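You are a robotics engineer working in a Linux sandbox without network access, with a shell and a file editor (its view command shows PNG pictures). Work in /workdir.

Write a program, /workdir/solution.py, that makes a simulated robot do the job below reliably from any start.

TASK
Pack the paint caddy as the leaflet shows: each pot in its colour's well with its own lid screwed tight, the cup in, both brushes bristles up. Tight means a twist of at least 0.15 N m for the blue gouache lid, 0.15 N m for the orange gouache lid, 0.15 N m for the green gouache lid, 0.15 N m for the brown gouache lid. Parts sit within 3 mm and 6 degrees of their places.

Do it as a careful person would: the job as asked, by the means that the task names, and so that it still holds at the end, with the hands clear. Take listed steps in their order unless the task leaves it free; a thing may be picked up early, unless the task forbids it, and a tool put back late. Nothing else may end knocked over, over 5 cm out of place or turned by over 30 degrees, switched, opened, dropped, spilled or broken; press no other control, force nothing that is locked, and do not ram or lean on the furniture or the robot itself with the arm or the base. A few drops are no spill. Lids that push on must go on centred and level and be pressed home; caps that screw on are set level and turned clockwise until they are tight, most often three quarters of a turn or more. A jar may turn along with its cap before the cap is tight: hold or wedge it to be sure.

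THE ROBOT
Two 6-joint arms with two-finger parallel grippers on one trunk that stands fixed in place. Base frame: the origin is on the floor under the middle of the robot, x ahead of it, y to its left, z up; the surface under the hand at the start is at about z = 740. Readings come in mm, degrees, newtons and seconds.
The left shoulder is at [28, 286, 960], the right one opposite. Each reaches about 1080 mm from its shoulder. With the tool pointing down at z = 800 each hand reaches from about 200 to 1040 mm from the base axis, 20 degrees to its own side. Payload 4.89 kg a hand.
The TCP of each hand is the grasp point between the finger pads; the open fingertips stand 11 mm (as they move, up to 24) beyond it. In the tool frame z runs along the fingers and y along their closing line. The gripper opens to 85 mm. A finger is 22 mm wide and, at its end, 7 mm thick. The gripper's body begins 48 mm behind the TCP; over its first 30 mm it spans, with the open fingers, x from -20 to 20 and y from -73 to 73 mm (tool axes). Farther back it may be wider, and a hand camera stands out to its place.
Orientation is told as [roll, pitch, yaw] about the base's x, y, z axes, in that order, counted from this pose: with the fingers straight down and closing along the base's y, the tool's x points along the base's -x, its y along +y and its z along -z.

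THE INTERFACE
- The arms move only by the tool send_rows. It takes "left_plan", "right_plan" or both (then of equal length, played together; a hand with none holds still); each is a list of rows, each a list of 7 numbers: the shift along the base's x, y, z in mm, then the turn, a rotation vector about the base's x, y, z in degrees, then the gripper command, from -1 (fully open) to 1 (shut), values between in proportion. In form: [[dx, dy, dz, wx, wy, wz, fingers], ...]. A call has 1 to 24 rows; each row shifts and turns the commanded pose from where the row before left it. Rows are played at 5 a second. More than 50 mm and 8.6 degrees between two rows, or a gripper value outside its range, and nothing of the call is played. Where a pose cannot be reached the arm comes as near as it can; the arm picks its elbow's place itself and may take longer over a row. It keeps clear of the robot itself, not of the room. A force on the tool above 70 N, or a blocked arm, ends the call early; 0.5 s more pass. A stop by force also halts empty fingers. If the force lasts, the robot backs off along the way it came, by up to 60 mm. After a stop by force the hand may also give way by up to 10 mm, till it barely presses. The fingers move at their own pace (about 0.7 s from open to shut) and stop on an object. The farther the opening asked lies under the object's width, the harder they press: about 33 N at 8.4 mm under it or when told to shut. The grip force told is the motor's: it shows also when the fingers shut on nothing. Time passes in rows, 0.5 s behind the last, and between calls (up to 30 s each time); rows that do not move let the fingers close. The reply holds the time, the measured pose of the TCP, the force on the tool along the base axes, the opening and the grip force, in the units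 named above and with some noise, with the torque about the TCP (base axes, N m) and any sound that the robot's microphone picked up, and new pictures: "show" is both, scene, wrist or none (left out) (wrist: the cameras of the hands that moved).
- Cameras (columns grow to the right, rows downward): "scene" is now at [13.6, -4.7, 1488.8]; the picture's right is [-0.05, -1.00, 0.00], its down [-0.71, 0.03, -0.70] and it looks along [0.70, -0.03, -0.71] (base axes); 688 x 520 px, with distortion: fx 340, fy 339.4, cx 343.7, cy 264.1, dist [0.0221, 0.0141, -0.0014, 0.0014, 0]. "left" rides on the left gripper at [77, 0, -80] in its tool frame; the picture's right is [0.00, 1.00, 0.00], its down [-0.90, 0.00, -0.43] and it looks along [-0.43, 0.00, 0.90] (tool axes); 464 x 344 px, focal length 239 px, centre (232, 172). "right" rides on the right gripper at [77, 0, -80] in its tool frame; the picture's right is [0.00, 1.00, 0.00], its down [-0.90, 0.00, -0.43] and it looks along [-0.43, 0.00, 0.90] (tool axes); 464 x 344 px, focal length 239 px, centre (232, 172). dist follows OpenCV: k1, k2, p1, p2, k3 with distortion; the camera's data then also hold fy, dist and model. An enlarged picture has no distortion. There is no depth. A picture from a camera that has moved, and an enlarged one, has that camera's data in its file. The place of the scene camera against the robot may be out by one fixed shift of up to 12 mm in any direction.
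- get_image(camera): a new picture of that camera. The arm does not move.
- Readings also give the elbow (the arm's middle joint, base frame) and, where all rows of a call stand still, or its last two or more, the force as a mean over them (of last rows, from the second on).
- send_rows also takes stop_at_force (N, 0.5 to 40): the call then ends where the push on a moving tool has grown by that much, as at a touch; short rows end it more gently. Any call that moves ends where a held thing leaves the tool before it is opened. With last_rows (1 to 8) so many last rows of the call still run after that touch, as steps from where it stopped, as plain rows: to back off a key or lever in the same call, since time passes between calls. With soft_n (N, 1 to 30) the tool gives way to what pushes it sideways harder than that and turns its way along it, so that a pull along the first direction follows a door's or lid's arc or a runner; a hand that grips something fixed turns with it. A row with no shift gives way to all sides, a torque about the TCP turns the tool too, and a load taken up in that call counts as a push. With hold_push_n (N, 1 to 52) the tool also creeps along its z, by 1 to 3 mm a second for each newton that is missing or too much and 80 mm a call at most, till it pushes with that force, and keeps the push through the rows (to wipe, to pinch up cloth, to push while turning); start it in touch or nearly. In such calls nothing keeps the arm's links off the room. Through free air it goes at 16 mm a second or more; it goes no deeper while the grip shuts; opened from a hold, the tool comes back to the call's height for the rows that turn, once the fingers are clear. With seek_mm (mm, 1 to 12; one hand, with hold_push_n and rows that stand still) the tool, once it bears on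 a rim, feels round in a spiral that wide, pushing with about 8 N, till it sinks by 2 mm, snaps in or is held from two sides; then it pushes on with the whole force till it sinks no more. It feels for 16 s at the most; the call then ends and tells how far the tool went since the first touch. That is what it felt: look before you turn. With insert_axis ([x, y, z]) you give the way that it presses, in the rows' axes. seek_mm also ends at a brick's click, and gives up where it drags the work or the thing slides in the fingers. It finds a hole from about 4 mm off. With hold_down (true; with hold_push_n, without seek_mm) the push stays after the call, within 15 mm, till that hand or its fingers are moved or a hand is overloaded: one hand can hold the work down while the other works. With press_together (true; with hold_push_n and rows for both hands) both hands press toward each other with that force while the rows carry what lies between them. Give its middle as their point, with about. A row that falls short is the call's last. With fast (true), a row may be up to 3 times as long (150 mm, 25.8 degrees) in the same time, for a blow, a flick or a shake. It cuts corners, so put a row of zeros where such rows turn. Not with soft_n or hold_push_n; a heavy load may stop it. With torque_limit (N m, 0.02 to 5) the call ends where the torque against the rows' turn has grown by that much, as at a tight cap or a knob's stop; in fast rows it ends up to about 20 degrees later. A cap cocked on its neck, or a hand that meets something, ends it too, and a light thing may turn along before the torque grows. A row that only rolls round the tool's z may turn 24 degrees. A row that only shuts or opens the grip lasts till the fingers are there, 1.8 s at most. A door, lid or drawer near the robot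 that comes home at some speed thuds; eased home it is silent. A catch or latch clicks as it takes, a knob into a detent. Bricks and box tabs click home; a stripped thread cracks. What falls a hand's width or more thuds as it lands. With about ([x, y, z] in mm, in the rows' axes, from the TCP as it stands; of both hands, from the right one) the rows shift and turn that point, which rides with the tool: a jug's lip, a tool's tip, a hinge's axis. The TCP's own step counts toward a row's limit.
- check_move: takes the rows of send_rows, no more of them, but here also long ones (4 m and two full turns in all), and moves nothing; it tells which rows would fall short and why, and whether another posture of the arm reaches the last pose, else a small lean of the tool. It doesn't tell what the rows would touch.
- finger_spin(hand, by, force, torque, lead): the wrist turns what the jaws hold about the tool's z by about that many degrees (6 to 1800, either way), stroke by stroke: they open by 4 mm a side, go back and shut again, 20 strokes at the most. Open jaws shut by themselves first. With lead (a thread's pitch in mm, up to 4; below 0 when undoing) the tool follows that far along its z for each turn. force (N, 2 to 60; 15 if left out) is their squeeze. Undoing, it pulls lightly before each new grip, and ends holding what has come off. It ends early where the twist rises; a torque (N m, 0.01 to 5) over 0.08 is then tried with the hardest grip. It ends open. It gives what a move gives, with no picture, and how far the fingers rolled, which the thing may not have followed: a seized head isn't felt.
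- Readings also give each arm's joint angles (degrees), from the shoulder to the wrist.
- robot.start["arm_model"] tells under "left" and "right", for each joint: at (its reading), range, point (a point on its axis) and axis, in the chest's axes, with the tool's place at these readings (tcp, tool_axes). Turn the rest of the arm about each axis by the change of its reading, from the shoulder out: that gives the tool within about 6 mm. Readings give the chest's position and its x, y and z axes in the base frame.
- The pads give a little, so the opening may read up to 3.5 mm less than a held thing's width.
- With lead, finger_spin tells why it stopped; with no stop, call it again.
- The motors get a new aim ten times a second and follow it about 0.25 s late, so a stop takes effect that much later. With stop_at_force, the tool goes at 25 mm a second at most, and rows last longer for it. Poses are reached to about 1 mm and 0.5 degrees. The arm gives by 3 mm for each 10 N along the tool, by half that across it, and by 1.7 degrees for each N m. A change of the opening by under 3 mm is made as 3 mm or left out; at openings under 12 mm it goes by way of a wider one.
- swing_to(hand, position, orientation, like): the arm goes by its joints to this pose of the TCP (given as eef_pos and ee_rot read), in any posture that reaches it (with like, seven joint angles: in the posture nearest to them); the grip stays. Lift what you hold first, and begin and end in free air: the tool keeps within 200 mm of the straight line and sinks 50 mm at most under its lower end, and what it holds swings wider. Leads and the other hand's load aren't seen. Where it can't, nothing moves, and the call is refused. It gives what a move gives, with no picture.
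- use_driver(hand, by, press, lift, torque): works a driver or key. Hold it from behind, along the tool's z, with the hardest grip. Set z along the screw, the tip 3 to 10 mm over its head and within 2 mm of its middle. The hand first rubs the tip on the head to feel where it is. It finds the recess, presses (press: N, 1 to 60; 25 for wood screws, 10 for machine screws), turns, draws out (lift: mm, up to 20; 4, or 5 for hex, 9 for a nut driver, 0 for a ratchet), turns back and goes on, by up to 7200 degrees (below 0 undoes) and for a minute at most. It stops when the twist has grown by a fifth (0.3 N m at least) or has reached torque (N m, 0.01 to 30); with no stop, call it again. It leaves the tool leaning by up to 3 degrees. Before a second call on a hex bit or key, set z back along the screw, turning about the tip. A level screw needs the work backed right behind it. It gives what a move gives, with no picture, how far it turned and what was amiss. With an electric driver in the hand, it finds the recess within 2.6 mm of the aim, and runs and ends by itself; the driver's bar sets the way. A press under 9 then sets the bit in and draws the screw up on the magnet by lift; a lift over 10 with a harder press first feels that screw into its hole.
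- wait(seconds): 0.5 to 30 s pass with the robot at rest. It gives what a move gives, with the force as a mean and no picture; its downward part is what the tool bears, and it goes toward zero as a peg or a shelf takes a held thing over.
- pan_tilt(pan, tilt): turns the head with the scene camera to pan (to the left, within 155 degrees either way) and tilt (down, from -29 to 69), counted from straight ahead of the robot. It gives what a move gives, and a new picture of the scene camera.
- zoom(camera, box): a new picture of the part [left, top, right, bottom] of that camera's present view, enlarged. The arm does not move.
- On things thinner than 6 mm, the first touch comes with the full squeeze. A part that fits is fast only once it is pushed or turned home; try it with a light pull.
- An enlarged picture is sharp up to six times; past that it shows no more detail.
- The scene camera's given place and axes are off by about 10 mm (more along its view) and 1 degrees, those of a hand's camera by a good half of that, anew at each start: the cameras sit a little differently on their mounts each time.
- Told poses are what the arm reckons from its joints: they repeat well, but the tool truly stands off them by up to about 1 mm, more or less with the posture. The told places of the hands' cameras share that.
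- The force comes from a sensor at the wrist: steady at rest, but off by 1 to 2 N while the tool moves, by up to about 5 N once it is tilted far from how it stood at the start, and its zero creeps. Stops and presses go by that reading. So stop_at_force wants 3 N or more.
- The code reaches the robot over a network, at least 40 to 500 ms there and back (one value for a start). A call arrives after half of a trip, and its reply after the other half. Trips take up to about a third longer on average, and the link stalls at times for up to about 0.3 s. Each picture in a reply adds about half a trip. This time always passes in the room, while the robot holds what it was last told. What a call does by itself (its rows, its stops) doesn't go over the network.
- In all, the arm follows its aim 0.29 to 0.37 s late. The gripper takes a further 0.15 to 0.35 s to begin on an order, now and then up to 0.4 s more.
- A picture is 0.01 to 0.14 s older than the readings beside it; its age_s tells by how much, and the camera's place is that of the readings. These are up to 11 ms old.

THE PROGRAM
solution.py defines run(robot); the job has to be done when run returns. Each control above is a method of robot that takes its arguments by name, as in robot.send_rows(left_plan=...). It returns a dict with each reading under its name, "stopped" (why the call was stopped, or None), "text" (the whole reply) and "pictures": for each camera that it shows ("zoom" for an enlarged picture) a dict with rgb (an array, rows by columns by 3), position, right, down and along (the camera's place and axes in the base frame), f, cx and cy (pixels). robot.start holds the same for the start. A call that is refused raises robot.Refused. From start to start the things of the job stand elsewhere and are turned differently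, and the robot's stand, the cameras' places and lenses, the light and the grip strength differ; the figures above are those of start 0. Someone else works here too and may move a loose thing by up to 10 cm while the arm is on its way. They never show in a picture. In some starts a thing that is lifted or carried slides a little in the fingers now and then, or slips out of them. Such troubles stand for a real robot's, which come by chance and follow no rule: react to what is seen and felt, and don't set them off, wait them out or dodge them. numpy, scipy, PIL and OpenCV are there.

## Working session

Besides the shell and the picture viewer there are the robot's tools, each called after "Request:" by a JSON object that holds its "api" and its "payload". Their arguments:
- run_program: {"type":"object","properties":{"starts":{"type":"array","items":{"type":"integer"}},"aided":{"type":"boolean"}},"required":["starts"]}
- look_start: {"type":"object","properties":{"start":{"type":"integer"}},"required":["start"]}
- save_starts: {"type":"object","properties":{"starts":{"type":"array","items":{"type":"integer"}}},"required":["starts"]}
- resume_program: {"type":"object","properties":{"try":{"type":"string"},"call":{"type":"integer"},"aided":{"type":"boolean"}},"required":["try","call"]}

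Start 0 reads:
clock: 0.0
left_eef_pos: [577.7, 159.3, 1012.4]
left_ee_rot: [0.1, 0.0, -0.2]
left_ft_force: [0.0, 0.0, 0.0]
left_wrist_torque: [0.0, 0.0, 0.0]
left_width: 85.3
left_finger_force: 0.0
left_joint angles: [13.4, 12.4, 0.0, 95.5, 107.9, 90.1, 13.2]
left_elbow: [147.0, 392.0, 1375.0]
right_eef_pos: [608.6, -456.3, 1088.6]
right_ee_rot: [0.0, -0.1, 0.0]
right_ft_force: [0.0, 0.0, 0.0]
right_wrist_torque: [0.0, 0.0, 0.0]
right_width: 85.3
right_finger_force: 0.1
right_joint angles: [-17.9, 6.0, 0.0, 91.7, 97.7, 90.0, -17.9]
right_elbow: [104.0, -426.8, 1383.0]
chest position: [-0.1, -0.1, 959.9]
chest axes: [[1.0, 0.0004, 0.0], [-0.0004, 1.0, 0.0], [0.0, 0.0, 1.0]]
head pan, tilt: [-2.7, 45.6]
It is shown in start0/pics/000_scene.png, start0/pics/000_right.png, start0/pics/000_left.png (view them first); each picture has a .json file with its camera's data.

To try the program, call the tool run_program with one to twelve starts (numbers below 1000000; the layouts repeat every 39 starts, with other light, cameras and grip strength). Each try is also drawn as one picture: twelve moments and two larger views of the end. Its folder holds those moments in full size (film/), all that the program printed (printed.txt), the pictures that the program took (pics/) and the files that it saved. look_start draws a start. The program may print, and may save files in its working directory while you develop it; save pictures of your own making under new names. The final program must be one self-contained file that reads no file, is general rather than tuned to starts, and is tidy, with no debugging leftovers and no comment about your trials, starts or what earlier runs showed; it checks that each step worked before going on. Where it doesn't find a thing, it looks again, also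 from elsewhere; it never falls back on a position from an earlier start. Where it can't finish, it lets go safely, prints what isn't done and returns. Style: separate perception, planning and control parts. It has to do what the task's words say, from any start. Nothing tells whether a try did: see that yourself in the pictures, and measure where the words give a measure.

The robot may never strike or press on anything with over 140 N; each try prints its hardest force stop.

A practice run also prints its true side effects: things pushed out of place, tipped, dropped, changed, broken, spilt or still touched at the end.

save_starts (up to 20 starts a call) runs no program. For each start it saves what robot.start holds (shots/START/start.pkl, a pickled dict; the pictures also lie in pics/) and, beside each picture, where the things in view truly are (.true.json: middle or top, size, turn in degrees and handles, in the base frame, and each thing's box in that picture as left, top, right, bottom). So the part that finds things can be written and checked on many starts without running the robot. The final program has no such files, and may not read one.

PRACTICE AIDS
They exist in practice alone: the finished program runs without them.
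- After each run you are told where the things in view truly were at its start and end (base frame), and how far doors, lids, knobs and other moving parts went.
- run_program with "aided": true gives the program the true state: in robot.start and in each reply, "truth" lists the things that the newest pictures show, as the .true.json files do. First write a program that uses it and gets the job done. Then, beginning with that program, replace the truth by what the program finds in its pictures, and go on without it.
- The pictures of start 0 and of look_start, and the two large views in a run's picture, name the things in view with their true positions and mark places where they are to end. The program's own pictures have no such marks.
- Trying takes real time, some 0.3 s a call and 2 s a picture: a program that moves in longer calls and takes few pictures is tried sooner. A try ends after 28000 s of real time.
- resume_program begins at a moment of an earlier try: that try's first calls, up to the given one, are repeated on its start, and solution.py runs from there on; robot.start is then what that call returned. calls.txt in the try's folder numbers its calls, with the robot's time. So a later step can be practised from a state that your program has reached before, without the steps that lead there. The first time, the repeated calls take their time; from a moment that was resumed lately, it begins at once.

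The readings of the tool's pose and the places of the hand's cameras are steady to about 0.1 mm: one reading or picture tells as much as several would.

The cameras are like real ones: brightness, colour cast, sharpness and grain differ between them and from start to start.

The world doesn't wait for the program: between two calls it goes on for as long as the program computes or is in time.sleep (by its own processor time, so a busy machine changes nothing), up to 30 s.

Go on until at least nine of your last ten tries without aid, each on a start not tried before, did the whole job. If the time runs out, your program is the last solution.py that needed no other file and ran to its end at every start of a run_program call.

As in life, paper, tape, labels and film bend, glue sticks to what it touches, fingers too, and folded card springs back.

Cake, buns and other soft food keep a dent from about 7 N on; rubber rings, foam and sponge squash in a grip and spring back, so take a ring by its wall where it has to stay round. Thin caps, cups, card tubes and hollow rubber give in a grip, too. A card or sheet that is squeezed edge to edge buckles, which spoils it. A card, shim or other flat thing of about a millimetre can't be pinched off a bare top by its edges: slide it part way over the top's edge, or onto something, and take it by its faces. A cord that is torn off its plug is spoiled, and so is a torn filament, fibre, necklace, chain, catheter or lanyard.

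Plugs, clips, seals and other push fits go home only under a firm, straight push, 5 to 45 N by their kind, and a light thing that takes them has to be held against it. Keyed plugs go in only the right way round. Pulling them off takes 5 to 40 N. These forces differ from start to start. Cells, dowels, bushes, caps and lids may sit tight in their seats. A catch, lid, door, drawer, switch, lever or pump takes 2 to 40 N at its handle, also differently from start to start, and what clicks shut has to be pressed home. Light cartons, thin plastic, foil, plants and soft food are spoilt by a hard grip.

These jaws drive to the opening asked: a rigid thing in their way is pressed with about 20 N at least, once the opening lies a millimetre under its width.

```bash
cd /workdir; ls -laR . | head -50; cat start0/pics/*.json; nproc; free -g; python3 -V
```

```text
.:
total 16
drwxr-xr-x  4 agent agent 4096 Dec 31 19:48 .
drwxr-xr-x 22 root  root  4096 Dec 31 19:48 ..
drwxr-xr-x  2 agent agent 4096 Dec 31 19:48 pics
drwxr-xr-x  3 agent agent 4096 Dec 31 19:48 start0

./pics:
total 8
drwxr-xr-x 2 agent agent 4096 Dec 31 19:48 .
drwxr-xr-x 4 agent agent 4096 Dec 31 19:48 ..

./start0:
total 12
drwxr-xr-x 3 agent agent 4096 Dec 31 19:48 .
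drwxr-xr-x 4 agent agent 4096 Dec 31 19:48 ..
drwxr-xr-x 2 agent agent 4096 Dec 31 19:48 pics

./start0/pics:
total 1008
drwxr-xr-x 2 agent agent   4096 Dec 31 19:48 .
drwxr-xr-x 3 agent agent   4096 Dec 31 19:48 ..
-rw-r--r-- 1 agent agent    189 Jan  1  1970 000_left.json
-rw-r--r-- 1 agent agent 246932 Jan  1  1970 000_left.png
-rw-r--r-- 1 agent agent    195 Jan  1  1970 000_right.json
-rw-r--r-- 1 agent agent 217851 Jan  1  1970 000_right.png
-rw-r--r-- 1 agent agent    271 Jan  1  1970 000_scene.json
-rw-r--r-- 1 agent agent 540244 Jan  1  1970 000_scene.png
{"position": [500.8, 158.8, 1092.7], "right": [0.0027, 1.0, 0.0015], "down": [0.9028, -0.0031, 0.43], "along": [0.43, 0.0002, -0.9028], "f": 239.3, "cx": 232.0, "cy": 172.0, "age_s": 0.035}{"position": [531.0, -456.0, 1168.3], "right": [-0.0002, 1.0, 0.0007], "down": [0.9025, -0.0002, 0.4308], "along": [0.4308, 0.0007, -0.9025], "f": 239.3, "cx": 232.0, "cy": 172.0, "age_s": 0.032}{"position": [13.6, -4.7, 1488.8], "right": [-0.0462, -0.9989, 0.0], "down": [-0.7137, 0.033, -0.6996], "along": [0.6989, -0.0323, -0.7145], "f": 340.0, "cx": 343.7, "cy": 264.1, "fy": 339.4, "dist": [0.0221, 0.0141, -0.0014, 0.0014, 0], "model": "radial", "age_s": 0.04}2
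               total        used        free      shared  buff/cache   available
Mem:               3           0           3           0           0           3
Swap:              0           0           0
Python 3.13.15
```

View /workdir/start0/pics/000_scene.png

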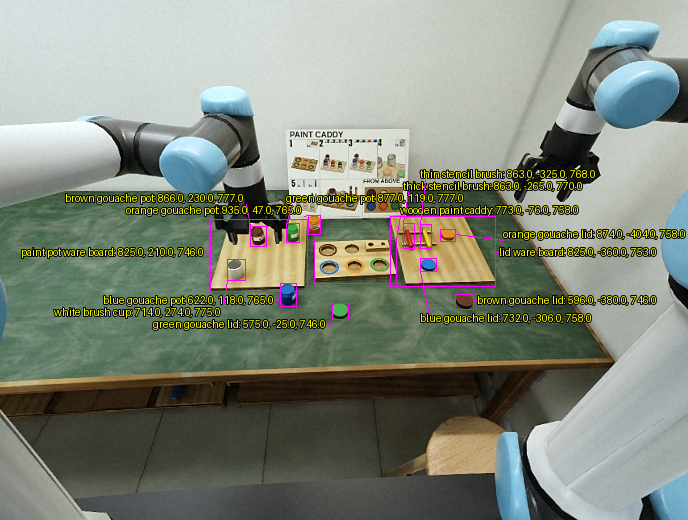

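View /workdir/start0/pics/000_left.png

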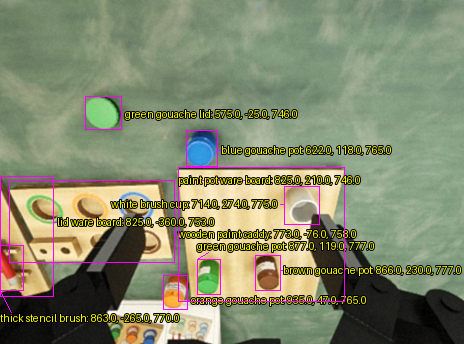

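View /workdir/start0/pics/000_right.png

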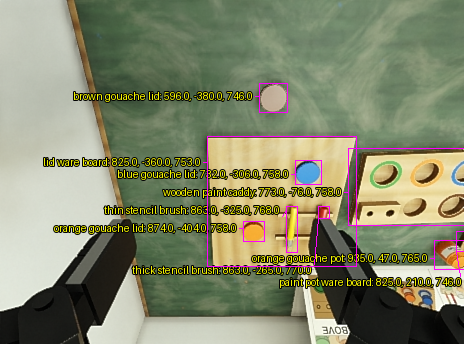

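Request:
{"api": "save_starts", "payload": {"starts": [0,1,2,3,4,5,6,7,8,9,10,11,12,13,14,15,16,17,18,19]}}

```text
shots/0: start.pkl, pics/000_scene.true.json, pics/000_right.true.json, pics/000_left.true.json
shots/1: start.pkl, pics/000_scene.true.json, pics/000_right.true.json, pics/000_left.true.json
shots/2: start.pkl, pics/000_scene.true.json, pics/000_right.true.json, pics/000_left.true.json
shots/3: start.pkl, pics/000_scene.true.json, pics/000_right.true.json, pics/000_left.true.json
shots/4: start.pkl, pics/000_scene.true.json, pics/000_right.true.json, pics/000_left.true.json
shots/5: start.pkl, pics/000_scene.true.json, pics/000_right.true.json, pics/000_left.true.json
shots/6: start.pkl, pics/000_scene.true.json, pics/000_right.true.json, pics/000_left.true.json
shots/7: start.pkl, pics/000_scene.true.json, pics/000_right.true.json, pics/000_left.true.json
shots/8: start.pkl, pics/000_scene.true.json, pics/000_right.true.json, pics/000_left.true.json
shots/9: start.pkl, pics/000_scene.true.json, pics/000_right.true.json, pics/000_left.true.json
shots/10: start.pkl, pics/000_scene.true.json, pics/000_right.true.json, pics/000_left.true.json
shots/11: start.pkl, pics/000_scene.true.json, pics/000_right.true.json, pics/000_left.true.json
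shots/12: start.pkl, pics/000_scene.true.json, pics/000_right.true.json, pics/000_left.true.json
shots/13: start.pkl, pics/000_scene.true.json, pics/000_right.true.json, pics/000_left.true.json
shots/14: start.pkl, pics/000_scene.true.json, pics/000_right.true.json, pics/000_left.true.json
shots/15: start.pkl, pics/000_scene.true.json, pics/000_right.true.json, pics/000_left.true.json
shots/16: start.pkl, pics/000_scene.true.json, pics/000_right.true.json, pics/000_left.true.json
shots/17: start.pkl, pics/000_scene.true.json, pics/000_right.true.json, pics/000_left.true.json
shots/18: start.pkl, pics/000_scene.true.json, pics/000_right.true.json, pics/000_left.true.json
shots/19: start.pkl, pics/000_scene.true.json, pics/000_right.true.json, pics/000_left.true.json
```

```bash
cd /workdir; ls shots shots/0 shots/0/pics; cat shots/0/pics/000_scene.true.json; python3 -c "
import pickle
d=pickle.load(open('shots/0/start.pkl','rb'))
for k,v in d.items():
    if k!='pictures': print(k, v)
print({k:list(v) for k,v in d['pictures'].items()})
"; python3 -c "import cv2, scipy, numpy; print(cv2.__version__, scipy.__version__, numpy.__version__)"; pip list 2>/dev/null
```

```text
shots:
0
1
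10
11
12
13
14
15
16
17
18
19
2
3
4
5
6
7
8
9

shots/0:
pics
start.pkl

shots/0/pics:
000_left.json
000_left.png
000_left.true.json
000_right.json
000_right.png
000_right.true.json
000_scene.json
000_scene.png
000_scene.true.json
{"time_s": 0.0, "things": [{"name": "wooden paint caddy", "centre": [773.0, -76.0, 758.0], "size": [244.0, 160.0, 36.0], "yaw": -88.0, "tilt": 0, "foot_top_z": [740.0, 776.0], "box": [314, 239, 396, 283]}, {"name": "blue gouache pot", "centre": [622.0, 118.0, 765.0], "size": [42.0, 42.0, 50.0], "yaw": 51.0, "tilt": 0, "foot_top_z": [740.0, 790.0], "box": [280, 283, 296, 306]}, {"name": "orange gouache pot", "centre": [935.0, 47.0, 765.0], "size": [42.0, 42.0, 50.0], "yaw": -99.0, "tilt": 0, "foot_top_z": [740.0, 790.0], "box": [308, 215, 320, 234]}, {"name": "green gouache pot", "centre": [877.0, 119.0, 777.0], "size": [42.0, 42.0, 50.0], "yaw": 4.0, "tilt": 0, "foot_top_z": [752.0, 802.0], "box": [286, 223, 299, 242]}, {"name": "brown gouache pot", "centre": [866.0, 230.0, 777.0], "size": [42.0, 42.0, 50.0], "yaw": -20.0, "tilt": 0, "foot_top_z": [752.0, 802.0], "box": [250, 226, 266, 246]}, {"name": "white brush cup", "centre": [714.0, 274.0, 775.0], "size": [44.0, 44.0, 46.0], "yaw": -91.0, "tilt": 0, "foot_top_z": [752.0, 798.0], "box": [227, 259, 245, 280]}, {"name": "thick stencil brush", "centre": [863.0, -265.0, 770.0], "size": [16.0, 16.0, 116.0], "yaw": -90.0, "tilt": 90, "foot_top_z": [762.0, 778.0], "box": [403, 223, 414, 248]}, {"name": "thin stencil brush", "centre": [863.0, -325.0, 768.0], "size": [12.0, 12.0, 116.0], "yaw": -90.0, "tilt": 90, "foot_top_z": [762.0, 774.0], "box": [420, 224, 431, 248]}, {"name": "blue gouache lid", "centre": [732.0, -306.0, 758.0], "size": [46.0, 46.0, 13.0], "yaw": 126.0, "tilt": 0, "foot_top_z":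 [752.0, 765.0], "box": [420, 258, 436, 271]}, {"name": "orange gouache lid", "centre": [874.0, -404.0, 758.0], "size": [46.0, 46.0, 13.0], "yaw": 44.0, "tilt": 0, "foot_top_z": [752.0, 765.0], "box": [440, 229, 455, 241]}, {"name": "green gouache lid", "centre": [575.0, -25.0, 746.0], "size": [46.0, 46.0, 13.0], "yaw": 82.0, "tilt": 0, "foot_top_z": [740.0, 753.0], "box": [332, 303, 348, 319]}, {"name": "brown gouache lid", "centre": [596.0, -380.0, 746.0], "size": [46.0, 46.0, 13.0], "yaw": -61.0, "tilt": 0, "foot_top_z": [740.0, 753.0], "box": [455, 294, 473, 309]}, {"name": "paint pot ware board", "centre": [825.0, 210.0, 746.0], "size": [270.0, 320.0, 12.0], "yaw": -90.0, "tilt": 0, "foot_top_z": [740.0, 752.0], "box": [210, 219, 307, 291]}, {"name": "lid ware board", "centre": [825.0, -360.0, 753.0], "size": [270.0, 320.0, 26.0], "yaw": -90.0, "tilt": 0, "foot_top_z": [740.0, 766.0], "box": [390, 216, 495, 286]}]}stopped None
text clock: 0.0
left_eef_pos: [577.7, 159.3, 1012.4]
left_ee_rot: [0.1, 0.0, -0.2]
left_ft_force: [0.0, 0.0, 0.0]
left_wrist_torque: [0.0, 0.0, 0.0]
left_width: 85.3
left_finger_force: 0.0
left_joint angles: [13.4, 12.4, 0.0, 95.5, 107.9, 90.1, 13.2]
left_elbow: [147.0, 392.0, 1375.0]
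right_eef_pos: [608.6, -456.3, 1088.6]
right_ee_rot: [0.0, -0.1, 0.0]
right_ft_force: [0.0, 0.0, 0.0]
right_wrist_torque: [0.0, 0.0, 0.0]
right_width: 85.3
right_finger_force: 0.1
right_joint angles: [-17.9, 6.0, 0.0, 91.7, 97.7, 90.0, -17.9]
right_elbow: [104.0, -426.8, 1383.0]
chest position: [-0.1, -0.1, 959.9]
chest axes: [[1.0, 0.0004, 0.0], [-0.0004, 1.0, 0.0], [0.0, 0.0, 1.0]]
head pan, tilt: [-2.7, 45.6]
clock 0.0
left_eef_pos [577.7, 159.3, 1012.4]
left_ee_rot [0.1, 0.0, -0.2]
left_ft_force [0.0, 0.0, 0.0]
left_wrist_torque [0.0, 0.0, 0.0]
left_width 85.3
left_finger_force 0.0
left_joint angles [13.4, 12.4, 0.0, 95.5, 107.9, 90.1, 13.2]
left_elbow [147.0, 392.0, 1375.0]
right_eef_pos [608.6, -456.3, 1088.6]
right_ee_rot [0.0, -0.1, 0.0]
right_ft_force [0.0, 0.0, 0.0]
right_wrist_torque [0.0, 0.0, 0.0]
right_width 85.3
right_finger_force 0.1
right_joint angles [-17.9, 6.0, 0.0, 91.7, 97.7, 90.0, -17.9]
right_elbow [104.0, -426.8, 1383.0]
chest position [-0.1, -0.1, 959.9]
chest axes [[1.0, 0.0004, 0.0], [-0.0004, 1.0, 0.0], [0.0, 0.0, 1.0]]
head pan, tilt [-2.7, 45.6]
arm_model {'left': {'at': [13.41, 12.41, 0.0, 95.5, 107.88, 90.08, 13.22], 'range': [[-170.0, 170.0], [-95.0, 112.0], [0.0, 0.0], [2.0, 164.0], [-66.0, 273.0], [-170.0, 170.0], [-175.0, 175.0]], 'point': [[60.0, 420.0, 0.0], [28.0, 285.8, 0.0], [28.0, 285.8, 0.0], [147.2, 392.0, 415.1], [510.1, 305.5, 294.5], [480.6, 182.0, 294.5], [577.9, 158.9, 194.4]], 'axis': [[0.0, 0.0, -1.0], [0.2319, 0.9727, 0.0], [0.0, 0.0, 0.0], [0.2319, 0.9727, 0.0], [-0.2319, -0.9727, 0.0], [0.9727, -0.2319, -0.0005], [0.0002, -0.0015, 1.0]], 'slides': [False, False, False, False, False, False, False], 'tcp': [577.8, 159.1, 52.4], 'tool_axes': [[-1.0, 0.0032, 0.0002], [0.0032, 1.0, 0.0015], [-0.0002, 0.0015, -1.0]]}, 'right':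 {'at': [-17.94, 5.98, 0.0, 91.65, 97.68, 89.97, -17.92], 'range': [[-170.0, 170.0], [-95.0, 112.0], [0.0, 0.0], [2.0, 164.0], [-66.0, 273.0], [-170.0, 170.0], [-175.0, 175.0]], 'point': [[60.0, -420.0, 0.0], [102.5, -288.7, 0.0], [102.5, -288.7, 0.0], [104.3, -427.0, 422.7], [473.9, -546.7, 370.6], [513.0, -425.8, 370.6], [608.3, -456.6, 270.7]], 'axis': [[0.0, 0.0, 1.0], [0.308, 0.9514, 0.0], [0.0, 0.0, 0.0], [0.308, 0.9514, 0.0], [-0.308, -0.9514, 0.0], [-0.9514, 0.308, -0.0009], [0.001, 0.0002, -1.0]], 'slides': [False, False, False, False, False, False, False], 'tcp': [608.4, -456.6, 128.7], 'tool_axes': [[-1.0, 0.0004, -0.001], [0.0004, 1.0, 0.0002], [0.001, 0.0002, -1.0]]}}
{'scene': ['position', 'right', 'down', 'along', 'f', 'cx', 'cy', 'fy', 'dist', 'model', 'age_s', 'rgb'], 'right': ['position', 'right', 'down', 'along', 'f', 'cx', 'cy', 'age_s', 'rgb'], 'left': ['position', 'right', 'down', 'along', 'f', 'cx', 'cy', 'age_s', 'rgb']}
4.12.0 1.16.1 2.3.5
```

Request:
{"api": "save_starts", "payload": {"starts": [20,21,22,23,24,25,26,27,28,29,30,31,32,33,34,35,36,37,38,39]}}

```text
shots/20: start.pkl, pics/000_scene.true.json, pics/000_right.true.json, pics/000_left.true.json
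shots/21: start.pkl, pics/000_scene.true.json, pics/000_right.true.json, pics/000_left.true.json
shots/22: start.pkl, pics/000_scene.true.json, pics/000_right.true.json, pics/000_left.true.json
shots/23: start.pkl, pics/000_scene.true.json, pics/000_right.true.json, pics/000_left.true.json
shots/24: start.pkl, pics/000_scene.true.json, pics/000_right.true.json, pics/000_left.true.json
shots/25: start.pkl, pics/000_scene.true.json, pics/000_right.true.json, pics/000_left.true.json
shots/26: start.pkl, pics/000_scene.true.json, pics/000_right.true.json, pics/000_left.true.json
shots/27: start.pkl, pics/000_scene.true.json, pics/000_right.true.json, pics/000_left.true.json
shots/28: start.pkl, pics/000_scene.true.json, pics/000_right.true.json, pics/000_left.true.json
shots/29: start.pkl, pics/000_scene.true.json, pics/000_right.true.json, pics/000_left.true.json
shots/30: start.pkl, pics/000_scene.true.json, pics/000_right.true.json, pics/000_left.true.json
shots/31: start.pkl, pics/000_scene.true.json, pics/000_right.true.json, pics/000_left.true.json
shots/32: start.pkl, pics/000_scene.true.json, pics/000_right.true.json, pics/000_left.true.json
shots/33: start.pkl, pics/000_scene.true.json, pics/000_right.true.json, pics/000_left.true.json
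shots/34: start.pkl, pics/000_scene.true.json, pics/000_right.true.json, pics/000_left.true.json
shots/35: start.pkl, pics/000_scene.true.json, pics/000_right.true.json, pics/000_left.true.json
shots/36: start.pkl, pics/000_scene.true.json, pics/000_right.true.json, pics/000_left.true.json
shots/37: start.pkl, pics/000_scene.true.json, pics/000_right.true.json, pics/000_left.true.json
shots/38: start.pkl, pics/000_scene.true.json, pics/000_right.true.json, pics/000_left.true.json
shots/39: start.pkl, pics/000_scene.true.json, pics/000_right.true.json, pics/000_left.true.json
```

```bash
cd /workdir; cat > solution.py <<'E'
import numpy as np
from PIL import Image
def run(robot):
    for k,b in enumerate([[280,125,415,225],[285,135,350,180],[345,135,412,180],[285,175,350,220],[345,175,412,220],[305,225,405,295],[390,210,500,290],[205,210,330,310]]):
        r=robot.zoom(camera='scene',box=b)
        print(r['text'][:300]); print({k:(v if k!='rgb' else v.shape) for k,v in r['pictures']['zoom'].items()})
    print(r.keys())
    print(r.get('truth'))
E
```

```text
(no output)
```

Request:
{"api": "run_program", "payload": {"starts": [0], "aided": true}}

```text
start 0: the program ran to its end; ended at 1 s after 8 calls; force stops 0; side effects: none; picture: runs/003_start0/film.png
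truly, at the start (base frame, mm): wooden paint caddy middle [773.0, -76.0, 758.0], turned -88.0 degrees; blue gouache pot middle [622.0, 118.0, 765.0], turned 51.0 degrees; orange gouache pot middle [935.0, 47.0, 765.0], turned -99.0 degrees; green gouache pot middle [877.0, 119.0, 777.0], turned 4.0 degrees; brown gouache pot middle [866.0, 230.0, 777.0], turned -20.0 degrees; white brush cup middle [714.0, 274.0, 775.0], turned -91.0 degrees; thick stencil brush middle [863.0, -265.0, 770.0], turned -90.0 degrees; thin stencil brush middle [863.0, -325.0, 768.0], turned -90.0 degrees; blue gouache lid middle [732.0, -306.0, 758.0], turned 126.0 degrees; orange gouache lid middle [874.0, -404.0, 758.0], turned 44.0 degrees; green gouache lid middle [575.0, -25.0, 746.0], turned 82.0 degrees; brown gouache lid middle [596.0, -380.0, 746.0], turned -61.0 degrees; paint pot ware board middle [825.0, 210.0, 746.0], turned -90.0 degrees; lid ware board middle [825.0, -360.0, 753.0], turned -90.0 degrees
truly, at the end (base frame, mm): wooden paint caddy middle [773.0, -76.0, 758.0], turned -88.0 degrees; blue gouache pot middle [622.0, 118.0, 765.0], turned 51.0 degrees; orange gouache pot middle [935.0, 47.0, 765.0], turned -99.0 degrees; green gouache pot middle [877.0, 119.0, 777.0], turned 4.0 degrees; brown gouache pot middle [866.0, 230.0, 777.0], turned -20.0 degrees; white brush cup middle [714.0, 274.0, 775.0], turned -91.0 degrees; thick stencil brush middle [863.0, -265.0, 770.0], turned -90.0 degrees; thin stencil brush middle [863.0, -325.0, 768.0], turned -90.0 degrees; blue gouache lid middle [732.0, -306.0, 758.0], turned 126.0 degrees; orange gouache lid middle [874.0, -404.0, 758.0], turned 44.0 degrees; green gouache lid middle [575.0, -25.0, 746.0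], turned 82.0 degrees; brown gouache lid middle [596.0, -380.0, 746.0], turned -61.0 degrees; paint pot ware board middle [825.0, 210.0, 746.0], turned -90.0 degrees; lid ware board middle [825.0, -360.0, 753.0], turned -90.0 degrees
5, 'rgb': (516, 688, 3)}
5.15 times; it has an f, cx and cy of its own
{'position': array([  13.6,   -4.7, 1488.8]), 'right': array([-0.0466, -0.9989,  0.    ]), 'down': array([-0.7137,  0.0333, -0.6996]), 'along': array([ 0.6989, -0.0326, -0.7145]), 'f': 1752.1, 'cx': 735.8, 'cy': 278.8, 'age_s': 0.024, 'rgb': (516, 688, 3)}
dict_keys(['stopped', 'text', '5.15 times; it has an f, cx and cy of its own', 'truth', 'pictures'])
[{'name': 'wooden paint caddy', 'centre': [773.0, -76.0, 758.0], 'size': [244.0, 160.0, 36.0], 'yaw': -88.0, 'tilt': 0, 'foot_top_z': [740.0, 776.0]}, {'name': 'blue gouache pot', 'centre': [622.0, 118.0, 765.0], 'size': [42.0, 42.0, 50.0], 'yaw': 51.0, 'tilt': 0, 'foot_top_z': [740.0, 790.0]}, {'name': 'orange gouache pot', 'centre': [935.0, 47.0, 765.0], 'size': [42.0, 42.0, 50.0], 'yaw': -99.0, 'tilt': 0, 'foot_top_z': [740.0, 790.0]}, {'name': 'green gouache pot', 'centre': [877.0, 119.0, 777.0], 'size': [42.0, 42.0, 50.0], 'yaw': 4.0, 'tilt': 0, 'foot_top_z': [752.0, 802.0]}, {'name': 'brown gouache pot', 'centre': [866.0, 230.0, 777.0], 'size': [42.0, 42.0, 50.0], 'yaw': -20.0, 'tilt': 0, 'foot_top_z': [752.0, 802.0]}, {'name': 'white brush cup', 'centre': [714.0, 274.0, 775.0], 'size': [44.0, 44.0, 46.0], 'yaw': -91.0, 'tilt': 0, 'foot_top_z': [752.0, 798.0]}, {'name': 'thick stencil brush', 'centre': [863.0, -265.0, 770.0], 'size': [16.0, 16.0, 116.0], 'yaw': -90.0, 'tilt': 90, 'foot_top_z': [762.0, 778.0]}, {'name': 'thin stencil brush', 'centre': [863.0, -325.0, 768.0], 'size': [12.0, 12.0, 116.0], 'yaw': -90.0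, 'tilt': 90, 'foot_top_z': [762.0, 774.0]}, {'name': 'blue gouache lid', 'centre': [732.0, -306.0, 758.0], 'size': [46.0, 46.0, 13.0], 'yaw': 126.0, 'tilt': 0, 'foot_top_z': [752.0, 765.0]}, {'name': 'orange gouache lid', 'centre': [874.0, -404.0, 758.0], 'size': [46.0, 46.0, 13.0], 'yaw': 44.0, 'tilt': 0, 'foot_top_z': [752.0, 765.0]}, {'name': 'green gouache lid', 'centre': [575.0, -25.0, 746.0], 'size': [46.0, 46.0, 13.0], 'yaw': 82.0, 'tilt': 0, 'foot_top_z': [740.0, 753.0]}, {'name': 'brown gouache lid', 'centre': [596.0, -380.0, 746.0], 'size': [46.0, 46.0, 13.0], 'yaw': -61.0, 'tilt': 0, 'foot_top_z': [740.0, 753.0]}, {'name': 'paint pot ware board', 'centre': [825.0, 210.0, 746.0], 'size': [270.0, 320.0, 12.0], 'yaw': -90.0, 'tilt': 0, 'foot_top_z': [740.0, 752.0]}, {'name': 'lid ware board', 'centre': [825.0, -360.0, 753.0], 'size': [270.0, 320.0, 26.0], 'yaw': -90.0, 'tilt': 0, 'foot_top_z': [740.0, 766.0]}]
```

```bash
cd /workdir; ls -R runs | head -50; cat runs/003_start0/calls.txt; python3 -c "
from PIL import Image
import glob
fs=sorted(glob.glob('runs/003_start0/pics/*zoom.png'))
print(fs)
ims=[Image.open(f) for f in fs]
print([i.size for i in ims])
W=Image.new('RGB',(1376,1040))
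for k,i in enumerate(ims[1:5]): W.paste(i,((k%2)*688,(k//2)*520))
W.save('/tmp/a.png')
W=Image.new('RGB',(1376,1040))
for k,i in enumerate([ims[0]]+ims[5:8]): W.paste(i,((k%2)*688,(k//2)*520))
W.save('/tmp/b.png')
"
```

```text
runs:
003_start0

runs/003_start0:
calls.txt
film
film.png
pics
printed.txt
solution.py

runs/003_start0/film:
00_0s.png
01_0s.png
02_0s.png
03_0s.png
04_0s.png
05_0s.png
06_1s.png
07_1s.png
08_1s.png
09_1s.png
10_1s.png
11_1s.png

runs/003_start0/pics:
000_left.json
000_left.png
000_right.json
000_right.png
000_scene.json
000_scene.png
001_zoom.json
001_zoom.png
002_zoom.json
002_zoom.png
003_zoom.json
003_zoom.png
004_zoom.json
004_zoom.png
005_zoom.json
005_zoom.png
006_zoom.json
006_zoom.png
007_zoom.json
007_zoom.png
008_zoom.json
008_zoom.png
1 0.1 s zoom
2 0.1 s zoom
3 0.2 s zoom
4 0.3 s zoom
5 0.4 s zoom
6 0.5 s zoom
7 0.6 s zoom
8 0.7 s zoom
['runs/003_start0/pics/001_zoom.png', 'runs/003_start0/pics/002_zoom.png', 'runs/003_start0/pics/003_zoom.png', 'runs/003_start0/pics/004_zoom.png', 'runs/003_start0/pics/005_zoom.png', 'runs/003_start0/pics/006_zoom.png', 'runs/003_start0/pics/007_zoom.png', 'runs/003_start0/pics/008_zoom.png']
[(688, 516), (688, 516), (688, 516), (688, 516), (688, 516), (688, 516), (688, 516), (688, 516)]
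```

View /tmp/a.png

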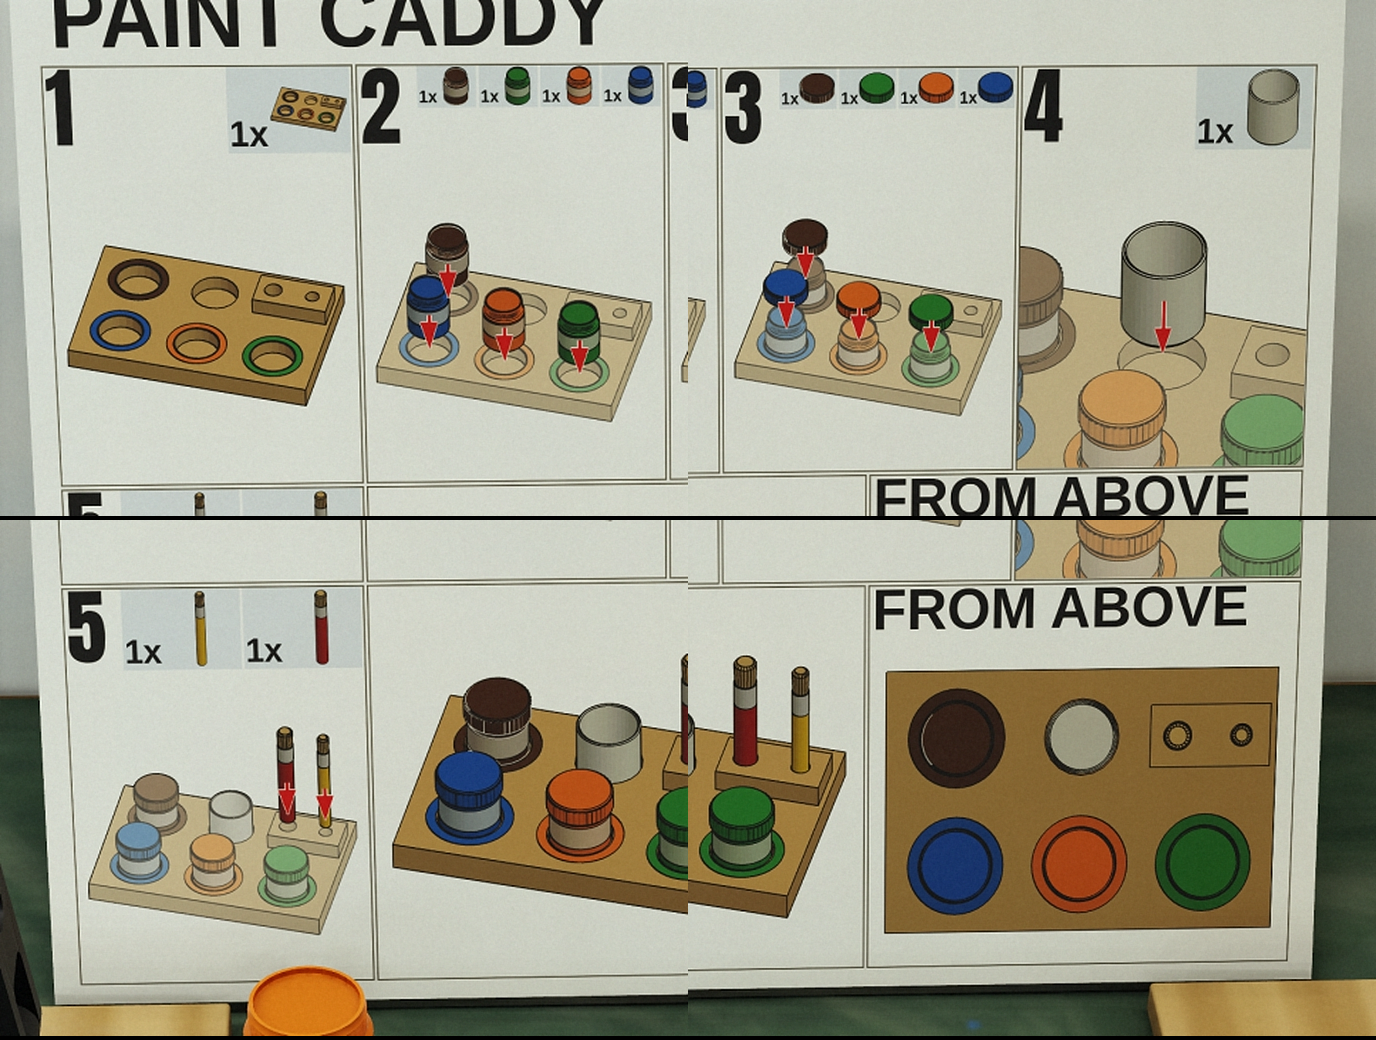

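View /tmp/b.png

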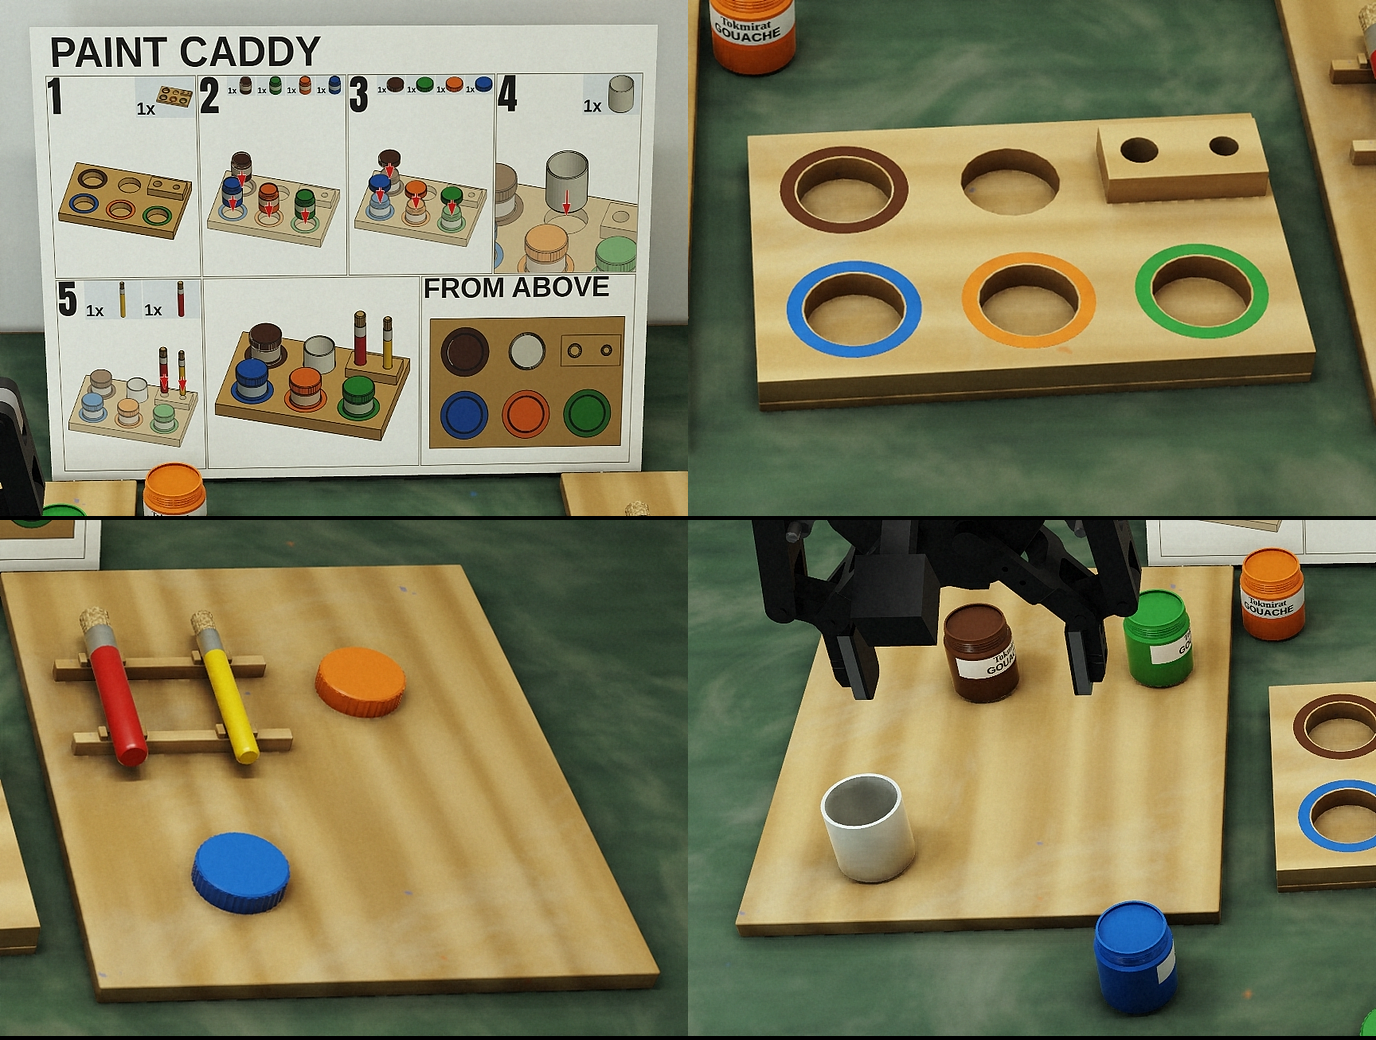

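```bash
cd /workdir; python3 -c "
import json,pickle
for s in range(40):
    T={}
    for c in ['scene','left','right']:
        for t in json.load(open(f'shots/{s}/pics/000_{c}.true.json'))['things']: T[t['name']]=t
    d=pickle.load(open(f'shots/{s}/start.pkl','rb'))
    print(s,d['left_eef_pos'],d['right_eef_pos'],d['head pan, tilt'],d['chest position'])
    print('    ','; '.join(f\"{n.replace(' gouache','').replace(' stencil brush','').replace(' ware board','B').replace('wooden paint ','')} {[int(x) for x in t['centre']]} {int(t['yaw'])}\"+(f\" t{t['tilt']}\" if t['tilt'] else '') for n,t in T.items()))
" | head -40
python3 -c "
import json,collections
S=collections.defaultdict(collections.Counter)
for s in range(40):
    for t in json.load(open(f'/workdir/shots/{s}/pics/000_scene.true.json'))['things']: S[t['name']][tuple(t['size'])]+=1
for k,v in S.items(): print(k,dict(v))
"
python3 -c "
from PIL import Image
import pickle
for g in range(4):
    W=Image.new('RGB',(4*480,3*330))
    for k in range(12):
        s=g*12+k
        if s>39: break
        i=Image.fromarray(pickle.load(open(f'/workdir/shots/{s}/start.pkl','rb'))['pictures']['scene']['rgb']).crop((104,90,584,420))
        W.paste(i,((k%4)*480,(k//4)*330))
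    W.save(f'/tmp/m{g}.png')
"
```

```text
0 [577.7, 159.3, 1012.4] [608.6, -456.3, 1088.6] [-2.7, 45.6] [-0.1, -0.1, 959.9]
     caddy [773, -76, 758] -88; blue pot [622, 118, 765] 51; orange pot [935, 47, 765] -99; green pot [877, 119, 777] 4; brown pot [866, 230, 777] -20; white brush cup [714, 274, 775] -91; thick [863, -265, 770] -90 t90; thin [863, -325, 768] -90 t90; blue lid [732, -306, 758] 126; orange lid [874, -404, 758] 44; green lid [575, -25, 746] 82; brown lid [596, -380, 746] -61; paint potB [825, 210, 746] -90; lidB [825, -360, 753] -90
1 [570.1, 177.8, 989.4] [686.8, -384.2, 1008.5] [-9.5, 43.6] [0.0, -0.3, 959.9]
     caddy [809, -85, 758] -90; blue pot [994, -62, 765] 126; orange pot [829, 285, 777] -147; green pot [842, 149, 777] 81; brown pot [690, 80, 765] -80; white brush cup [956, 111, 775] 48; thick [913, -265, 770] -90 t90; thin [913, -325, 768] -90 t90; blue lid [692, -493, 746] 38; orange lid [593, -262, 746] -12; green lid [860, -485, 758] 82; brown lid [784, -373, 758] 121; lidB [875, -360, 753] -90; paint potB [875, 210, 746] -90
2 [589.7, 125.1, 994.4] [683.7, -386.3, 986.8] [0.4, 42.6] [0.0, -0.1, 960.1]
     caddy [875, -75, 758] -90; blue pot [699, 289, 761] 87 t90; orange pot [854, 292, 777] -25; green pot [731, 151, 765] 149; brown pot [957, 216, 777] -177; white brush cup [999, -72, 763] -52; thick [963, -265, 770] -90 t90; thin [963, -325, 768] -90 t90; blue lid [700, -134, 746] -55; orange lid [767, -346, 758] -180; green lid [685, -371, 746] -127; brown lid [1002, -175, 746] 23; lidB [925, -360, 753] -90; paint potB [913, 210, 746] -90
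3 [647.6, 93.8, 1007.1] [621.7, -430.6, 1084.6] [0.8, 44.7] [0.2, 0.1, 960.0]
     caddy [793, -85, 758] -91; blue pot [612, 48, 765] -81; orange pot [861, 239, 777] -92; green pot [896, 33, 761] 179 t90; brown pot [674, 302, 777] 38; white brush cup [942, -109, 763] 52; thick [863, -265, 770] -90 t90; thin [863, -325, 768] -90 t90; blue lid [608, -112, 746] 70; orange lid [874, -375, 758] 2; green lid [884, -458, 758] 16; brown lid [936, -187, 746] -41; paint potB [819, 223, 746] -89; lidB [825, -360, 753] -90
4 [548.2, 117.8, 1073.3] [554.1, -389.7, 1054.6] [-7.5, 46.7] [-0.1, 0.2, 959.9]
     caddy [775, -75, 758] -90; blue pot [684, 154, 777] 70; orange pot [673, 304, 777] 89; green pot [847, 84, 777] -175; brown pot [856, 236, 777] -96; white brush cup [900, -79, 763] 71; thick [863, -265, 770] -90 t90; thin [863, -325, 768] -90 t90; blue lid [561, -537, 746] 68; orange lid [877, -391, 758] -109; green lid [564, -323, 746] -79; brown lid [569, -452, 746] 105; lidB [825, -360, 753] -90; paint potB [825, 210, 746] -90
5 [554.5, 79.5, 1061.9] [666.2, -440.1, 1055.4] [-9.2, 50.0] [-0.0, -0.0, 960.0]
     caddy [789, -77, 758] -96; blue pot [767, 304, 777] 143; orange pot [588, 69, 761] 91 t90; green pot [791, 132, 777] -85; brown pot [618, 207, 765] -39; white brush cup [863, 178, 775] 75; thick [863, -265, 770] -90 t90; thin [863, -325, 768] -90 t90; blue lid [863, -424, 758] 94; orange lid [815, -506, 755] -147 t22; green lid [521, -317, 746] -76; brown lid [738, -460, 758] 120; lidB [825, -360, 753] -90; paint potB [807, 205, 746] -90
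6 [556.5, 67.5, 1054.1] [559.0, -449.4, 1078.8] [-14.3, 41.9] [0.1, -0.2, 960.1]
     caddy [824, -82, 758] -89; blue pot [854, 142, 777] 59; orange pot [930, 279, 777] 100; green pot [689, -49, 765] 125; brown pot [662, -148, 765] -162; white brush cup [683, 129, 763] -139; thick [900, -277, 770] -91 t90; thin [899, -337, 768] -91 t90; blue lid [870, -474, 758] -94; orange lid [714, -501, 756] -7 t27; green lid [775, -249, 758] -10; brown lid [889, -385, 758] -155
7 [633.3, 252.4, 1050.5] [656.0, -372.9, 1033.7] [-4.4, 43.7] [-0.0, 0.1, 960.0]
     caddy [825, -25, 758] -90; blue pot [792, 282, 777] -3; orange pot [684, -22, 765] -38; green pot [673, 179, 765] 81; brown pot [948, -16, 765] -101; white brush cup [677, 61, 763] 18; thick [913, -215, 770] -90 t90; thin [913, -275, 768] -90 t90; blue lid [677, -409, 746] -71; orange lid [737, -197, 758] 165; green lid [707, -494, 746] 22; brown lid [780, -316, 758] -131; lidB [875, -310, 753] -90; paint potB [875, 260, 746] -90
8 [599.2, 104.9, 1047.2] [525.3, -363.7, 1003.9] [-5.9, 45.8] [-0.1, 0.1, 959.9]
     caddy [836, -79, 758] -90; blue pot [964, -1, 765] -142; orange pot [924, 253, 777] -45; green pot [702, -108, 765] -128; brown pot [759, 138, 777] 71; white brush cup [981, 157, 775] -143; thick [913, -265, 770] -90 t90; thin [913, -325, 768] -90 t90; blue lid [710, -338, 757] -89 t28; orange lid [775, -301, 758] -176; green lid [564, -429, 746] -35; brown lid [611, -129, 746] -94; paint potB [866, 232, 746] -94; lidB [875, -360, 753] -90
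9 [583.5, 166.6, 1083.6] [656.8, -393.8, 1005.7] [-1.1, 44.0] [-0.2, -0.3, 960.1]
     caddy [875, -75, 758] -90; blue pot [861, 207, 777] -26; orange pot [920, 273, 777] -74; green pot [718, 141, 765] 107; brown pot [1001, -31, 765] -151; white brush cup [1037, 212, 775] -88; thick [963, -265, 770] -90 t90; thin [963, -325, 768] -90 t90; blue lid [716, -39, 746] -9; orange lid [784, -327, 758] -94; green lid [915, -500, 757] 169 t29; brown lid [670, -375, 746] 5; lidB [925, -360, 753] -90
10 [540.9, 147.6, 1015.4] [655.4, -365.8, 1026.9] [3.2, 45.3] [0.0, 0.1, 960.0]
     caddy [816, -32, 758] -100; blue pot [966, 13, 765] -145; orange pot [854, 301, 777] -139; green pot [745, 238, 777] -33; brown pot [996, 266, 777] -64; white brush cup [903, 186, 775] 68; thick [887, -231, 770] -85 t90; thin [892, -291, 768] -85 t90; blue lid [923, -372, 758] 80; orange lid [678, -248, 754] 164 t21; green lid [633, -89, 746] -76; brown lid [976, -122, 746] 88; lidB [857, -329, 753] -85; paint potB [875, 260, 746] -90
11 [520.3, 209.8, 1026.8] [636.8, -370.6, 1048.0] [-10.9, 48.8] [0.0, -0.1, 960.0]
     caddy [663, -65, 758] -91; blue pot [518, 116, 765] 151; orange pot [713, 121, 777] -49; green pot [782, 268, 777] 17; brown pot [589, 283, 777] 36; white brush cup [832, 16, 762] 2 t90; thick [763, -265, 770] -90 t90; thin [763, -325, 768] -90 t90; blue lid [794, -378, 758] 44; orange lid [836, -136, 746] 97; green lid [841, -32, 746] 59; brown lid [640, -575, 746] -4; lidB [725, -360, 753] -90; paint potB [725, 210, 746] -90
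12 [556.2, 69.1, 1049.9] [633.9, -361.9, 1036.0] [-20.6, 40.7] [-0.1, -0.1, 959.8]
     caddy [757, -69, 758] -89; blue pot [959, 185, 777] 41; orange pot [760, 189, 777] -9; green pot [642, 168, 765] -125; brown pot [901, -162, 765] 133; white brush cup [898, -27, 763] -16; thick [863, -265, 770] -90 t90; thin [863, -325, 768] -90 t90; blue lid [573, -367, 746] 176; orange lid [708, -482, 758] 91; green lid [650, -459, 754] -176 t19; brown lid [905, -378, 758] -62; lidB [825, -360, 753] -90; paint potB [825, 210, 746] -90
13 [670.2, 229.2, 1019.6] [648.7, -357.2, 1043.8] [0.6, 45.8] [0.1, 0.0, 960.0]
     caddy [825, -25, 758] -90; blue pot [736, 276, 777] 95; orange pot [840, 353, 777] 172; green pot [668, 119, 765] 176; brown pot [992, -86, 765] 42; white brush cup [668, 240, 763] -39; thick [913, -215, 770] -90 t90; thin [913, -275, 768] -90 t90; blue lid [933, -378, 758] 101; orange lid [710, -225, 757] 167 t29; green lid [566, -328, 746] 118; brown lid [862, -335, 758] -16; paint potB [875, 260, 746] -90; lidB [875, -310, 753] -90
14 [607.7, 106.7, 1068.7] [631.3, -499.6, 993.0] [-9.3, 45.8] [-0.0, 0.1, 960.0]
     caddy [773, -130, 758] -85; blue pot [692, 236, 777] -175; orange pot [833, 250, 777] -13; green pot [626, 10, 765] 85; brown pot [616, 199, 761] -91 t90; white brush cup [888, 153, 775] 15; thick [863, -315, 770] -90 t90; thin [863, -375, 768] -90 t90; blue lid [851, -498, 758] -65; orange lid [553, -503, 746] 129; green lid [571, -167, 746] -135; brown lid [710, -625, 746] 1; lidB [825, -410, 753] -90; paint potB [825, 160, 746] -90
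15 [591.4, 229.6, 988.7] [681.1, -413.3, 1001.6] [-2.3, 45.3] [-0.3, -0.2, 960.1]
     caddy [822, -16, 758] -87; blue pot [661, 64, 765] 48; orange pot [894, 320, 777] -15; green pot [805, 267, 777] 83; brown pot [816, 365, 777] -79; white brush cup [707, 342, 775] 148; thick [913, -215, 770] -90 t90; thin [913, -275, 768] -90 t90; blue lid [729, -182, 756] -97 t28; orange lid [596, -361, 746] 36; green lid [993, -156, 753] -23 t17; brown lid [915, -395, 758] 149; lidB [875, -310, 753] -90; paint potB [854, 274, 746] -88
16 [676.7, 285.5, 1072.6] [518.8, -212.0, 1088.2] [-0.2, 46.0] [0.1, 0.0, 960.1]
     caddy [825, -25, 758] -90; blue pot [985, 19, 765] 164; orange pot [692, 86, 765] -98; green pot [866, 175, 777] 108; brown pot [677, 158, 765] 155; white brush cup [946, 94, 763] -5; thick [913, -215, 770] -90 t90; thin [913, -275, 768] -90 t90; blue lid [981, -95, 746] -30; orange lid [595, -201, 746] 32; green lid [939, -383, 758] 89; brown lid [766, -224, 758] 119; paint potB [875, 260, 746] -90
17 [553.0, 95.7, 1028.4] [497.7, -258.0, 1072.5] [-9.9, 43.9] [0.1, -0.0, 960.1]
     caddy [775, -75, 758] -90; blue pot [654, 47, 765] -11; orange pot [931, 227, 777] -19; green pot [902, 79, 777] -135; brown pot [869, 224, 777] -179; white brush cup [787, 210, 775] -174; thick [863, -265, 770] -90 t90; thin [863, -325, 768] -90 t90; blue lid [917, -161, 746] -149; orange lid [929, -377, 758] 12; green lid [776, -534, 746] 41; brown lid [845, -447, 758] 78; paint potB [825, 210, 746] -90
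18 [552.2, 94.3, 1028.4] [615.1, -348.2, 1012.3] [-10.2, 44.0] [-0.2, -0.0, 960.1]
     caddy [801, -128, 758] -92; blue pot [663, -172, 765] 61; orange pot [963, -22, 765] 68; green pot [766, 214, 777] 118; brown pot [1007, 121, 777] 0; white brush cup [846, 78, 775] 173; thick [913, -315, 770] -90 t90; thin [913, -375, 768] -90 t90; blue lid [657, -500, 746] -100; orange lid [804, -355, 758] 133; green lid [651, -29, 746] -2; brown lid [601, -311, 746] -89; lidB [875, -410, 753] -90; paint potB [875, 160, 746] -90
19 [543.8, 135.8, 1090.4] [602.9, -375.3, 1010.8] [-5.5, 39.8] [0.1, -0.1, 959.9]
     caddy [826, -62, 758] -90; blue pot [862, 303, 777] -178; orange pot [841, 136, 777] 149; green pot [680, 108, 765] -24; brown pot [693, 205, 765] -37; white brush cup [780, 301, 775] -147; thick [913, -265, 770] -90 t90; thin [913, -325, 768] -90 t90; blue lid [981, -209, 753] -125 t18; orange lid [730, -491, 756] -170 t27; green lid [961, -401, 758] 25; brown lid [672, -208, 746] -65; lidB [875, -360, 753] -90
wooden paint caddy {(244.0, 160.0, 36.0): 40}
blue gouache pot {(42.0, 42.0, 50.0): 40}
orange gouache pot {(42.0, 42.0, 50.0): 40}
green gouache pot {(42.0, 42.0, 50.0): 40}
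brown gouache pot {(42.0, 42.0, 50.0): 40}
white brush cup {(44.0, 44.0, 46.0): 40}
thick stencil brush {(16.0, 16.0, 116.0): 40}
thin stencil brush {(12.0, 12.0, 116.0): 40}
blue gouache lid {(46.0, 46.0, 13.0): 40}
orange gouache lid {(46.0, 46.0, 13.0): 40}
green gouache lid {(46.0, 46.0, 13.0): 40}
brown gouache lid {(46.0, 46.0, 13.0): 40}
paint pot ware board {(270.0, 320.0, 12.0): 35}
lid ware board {(270.0, 320.0, 26.0): 33}Exception ignored on flushing sys.stdout:
BrokenPipeError: [Errno 32] Broken pipe
```

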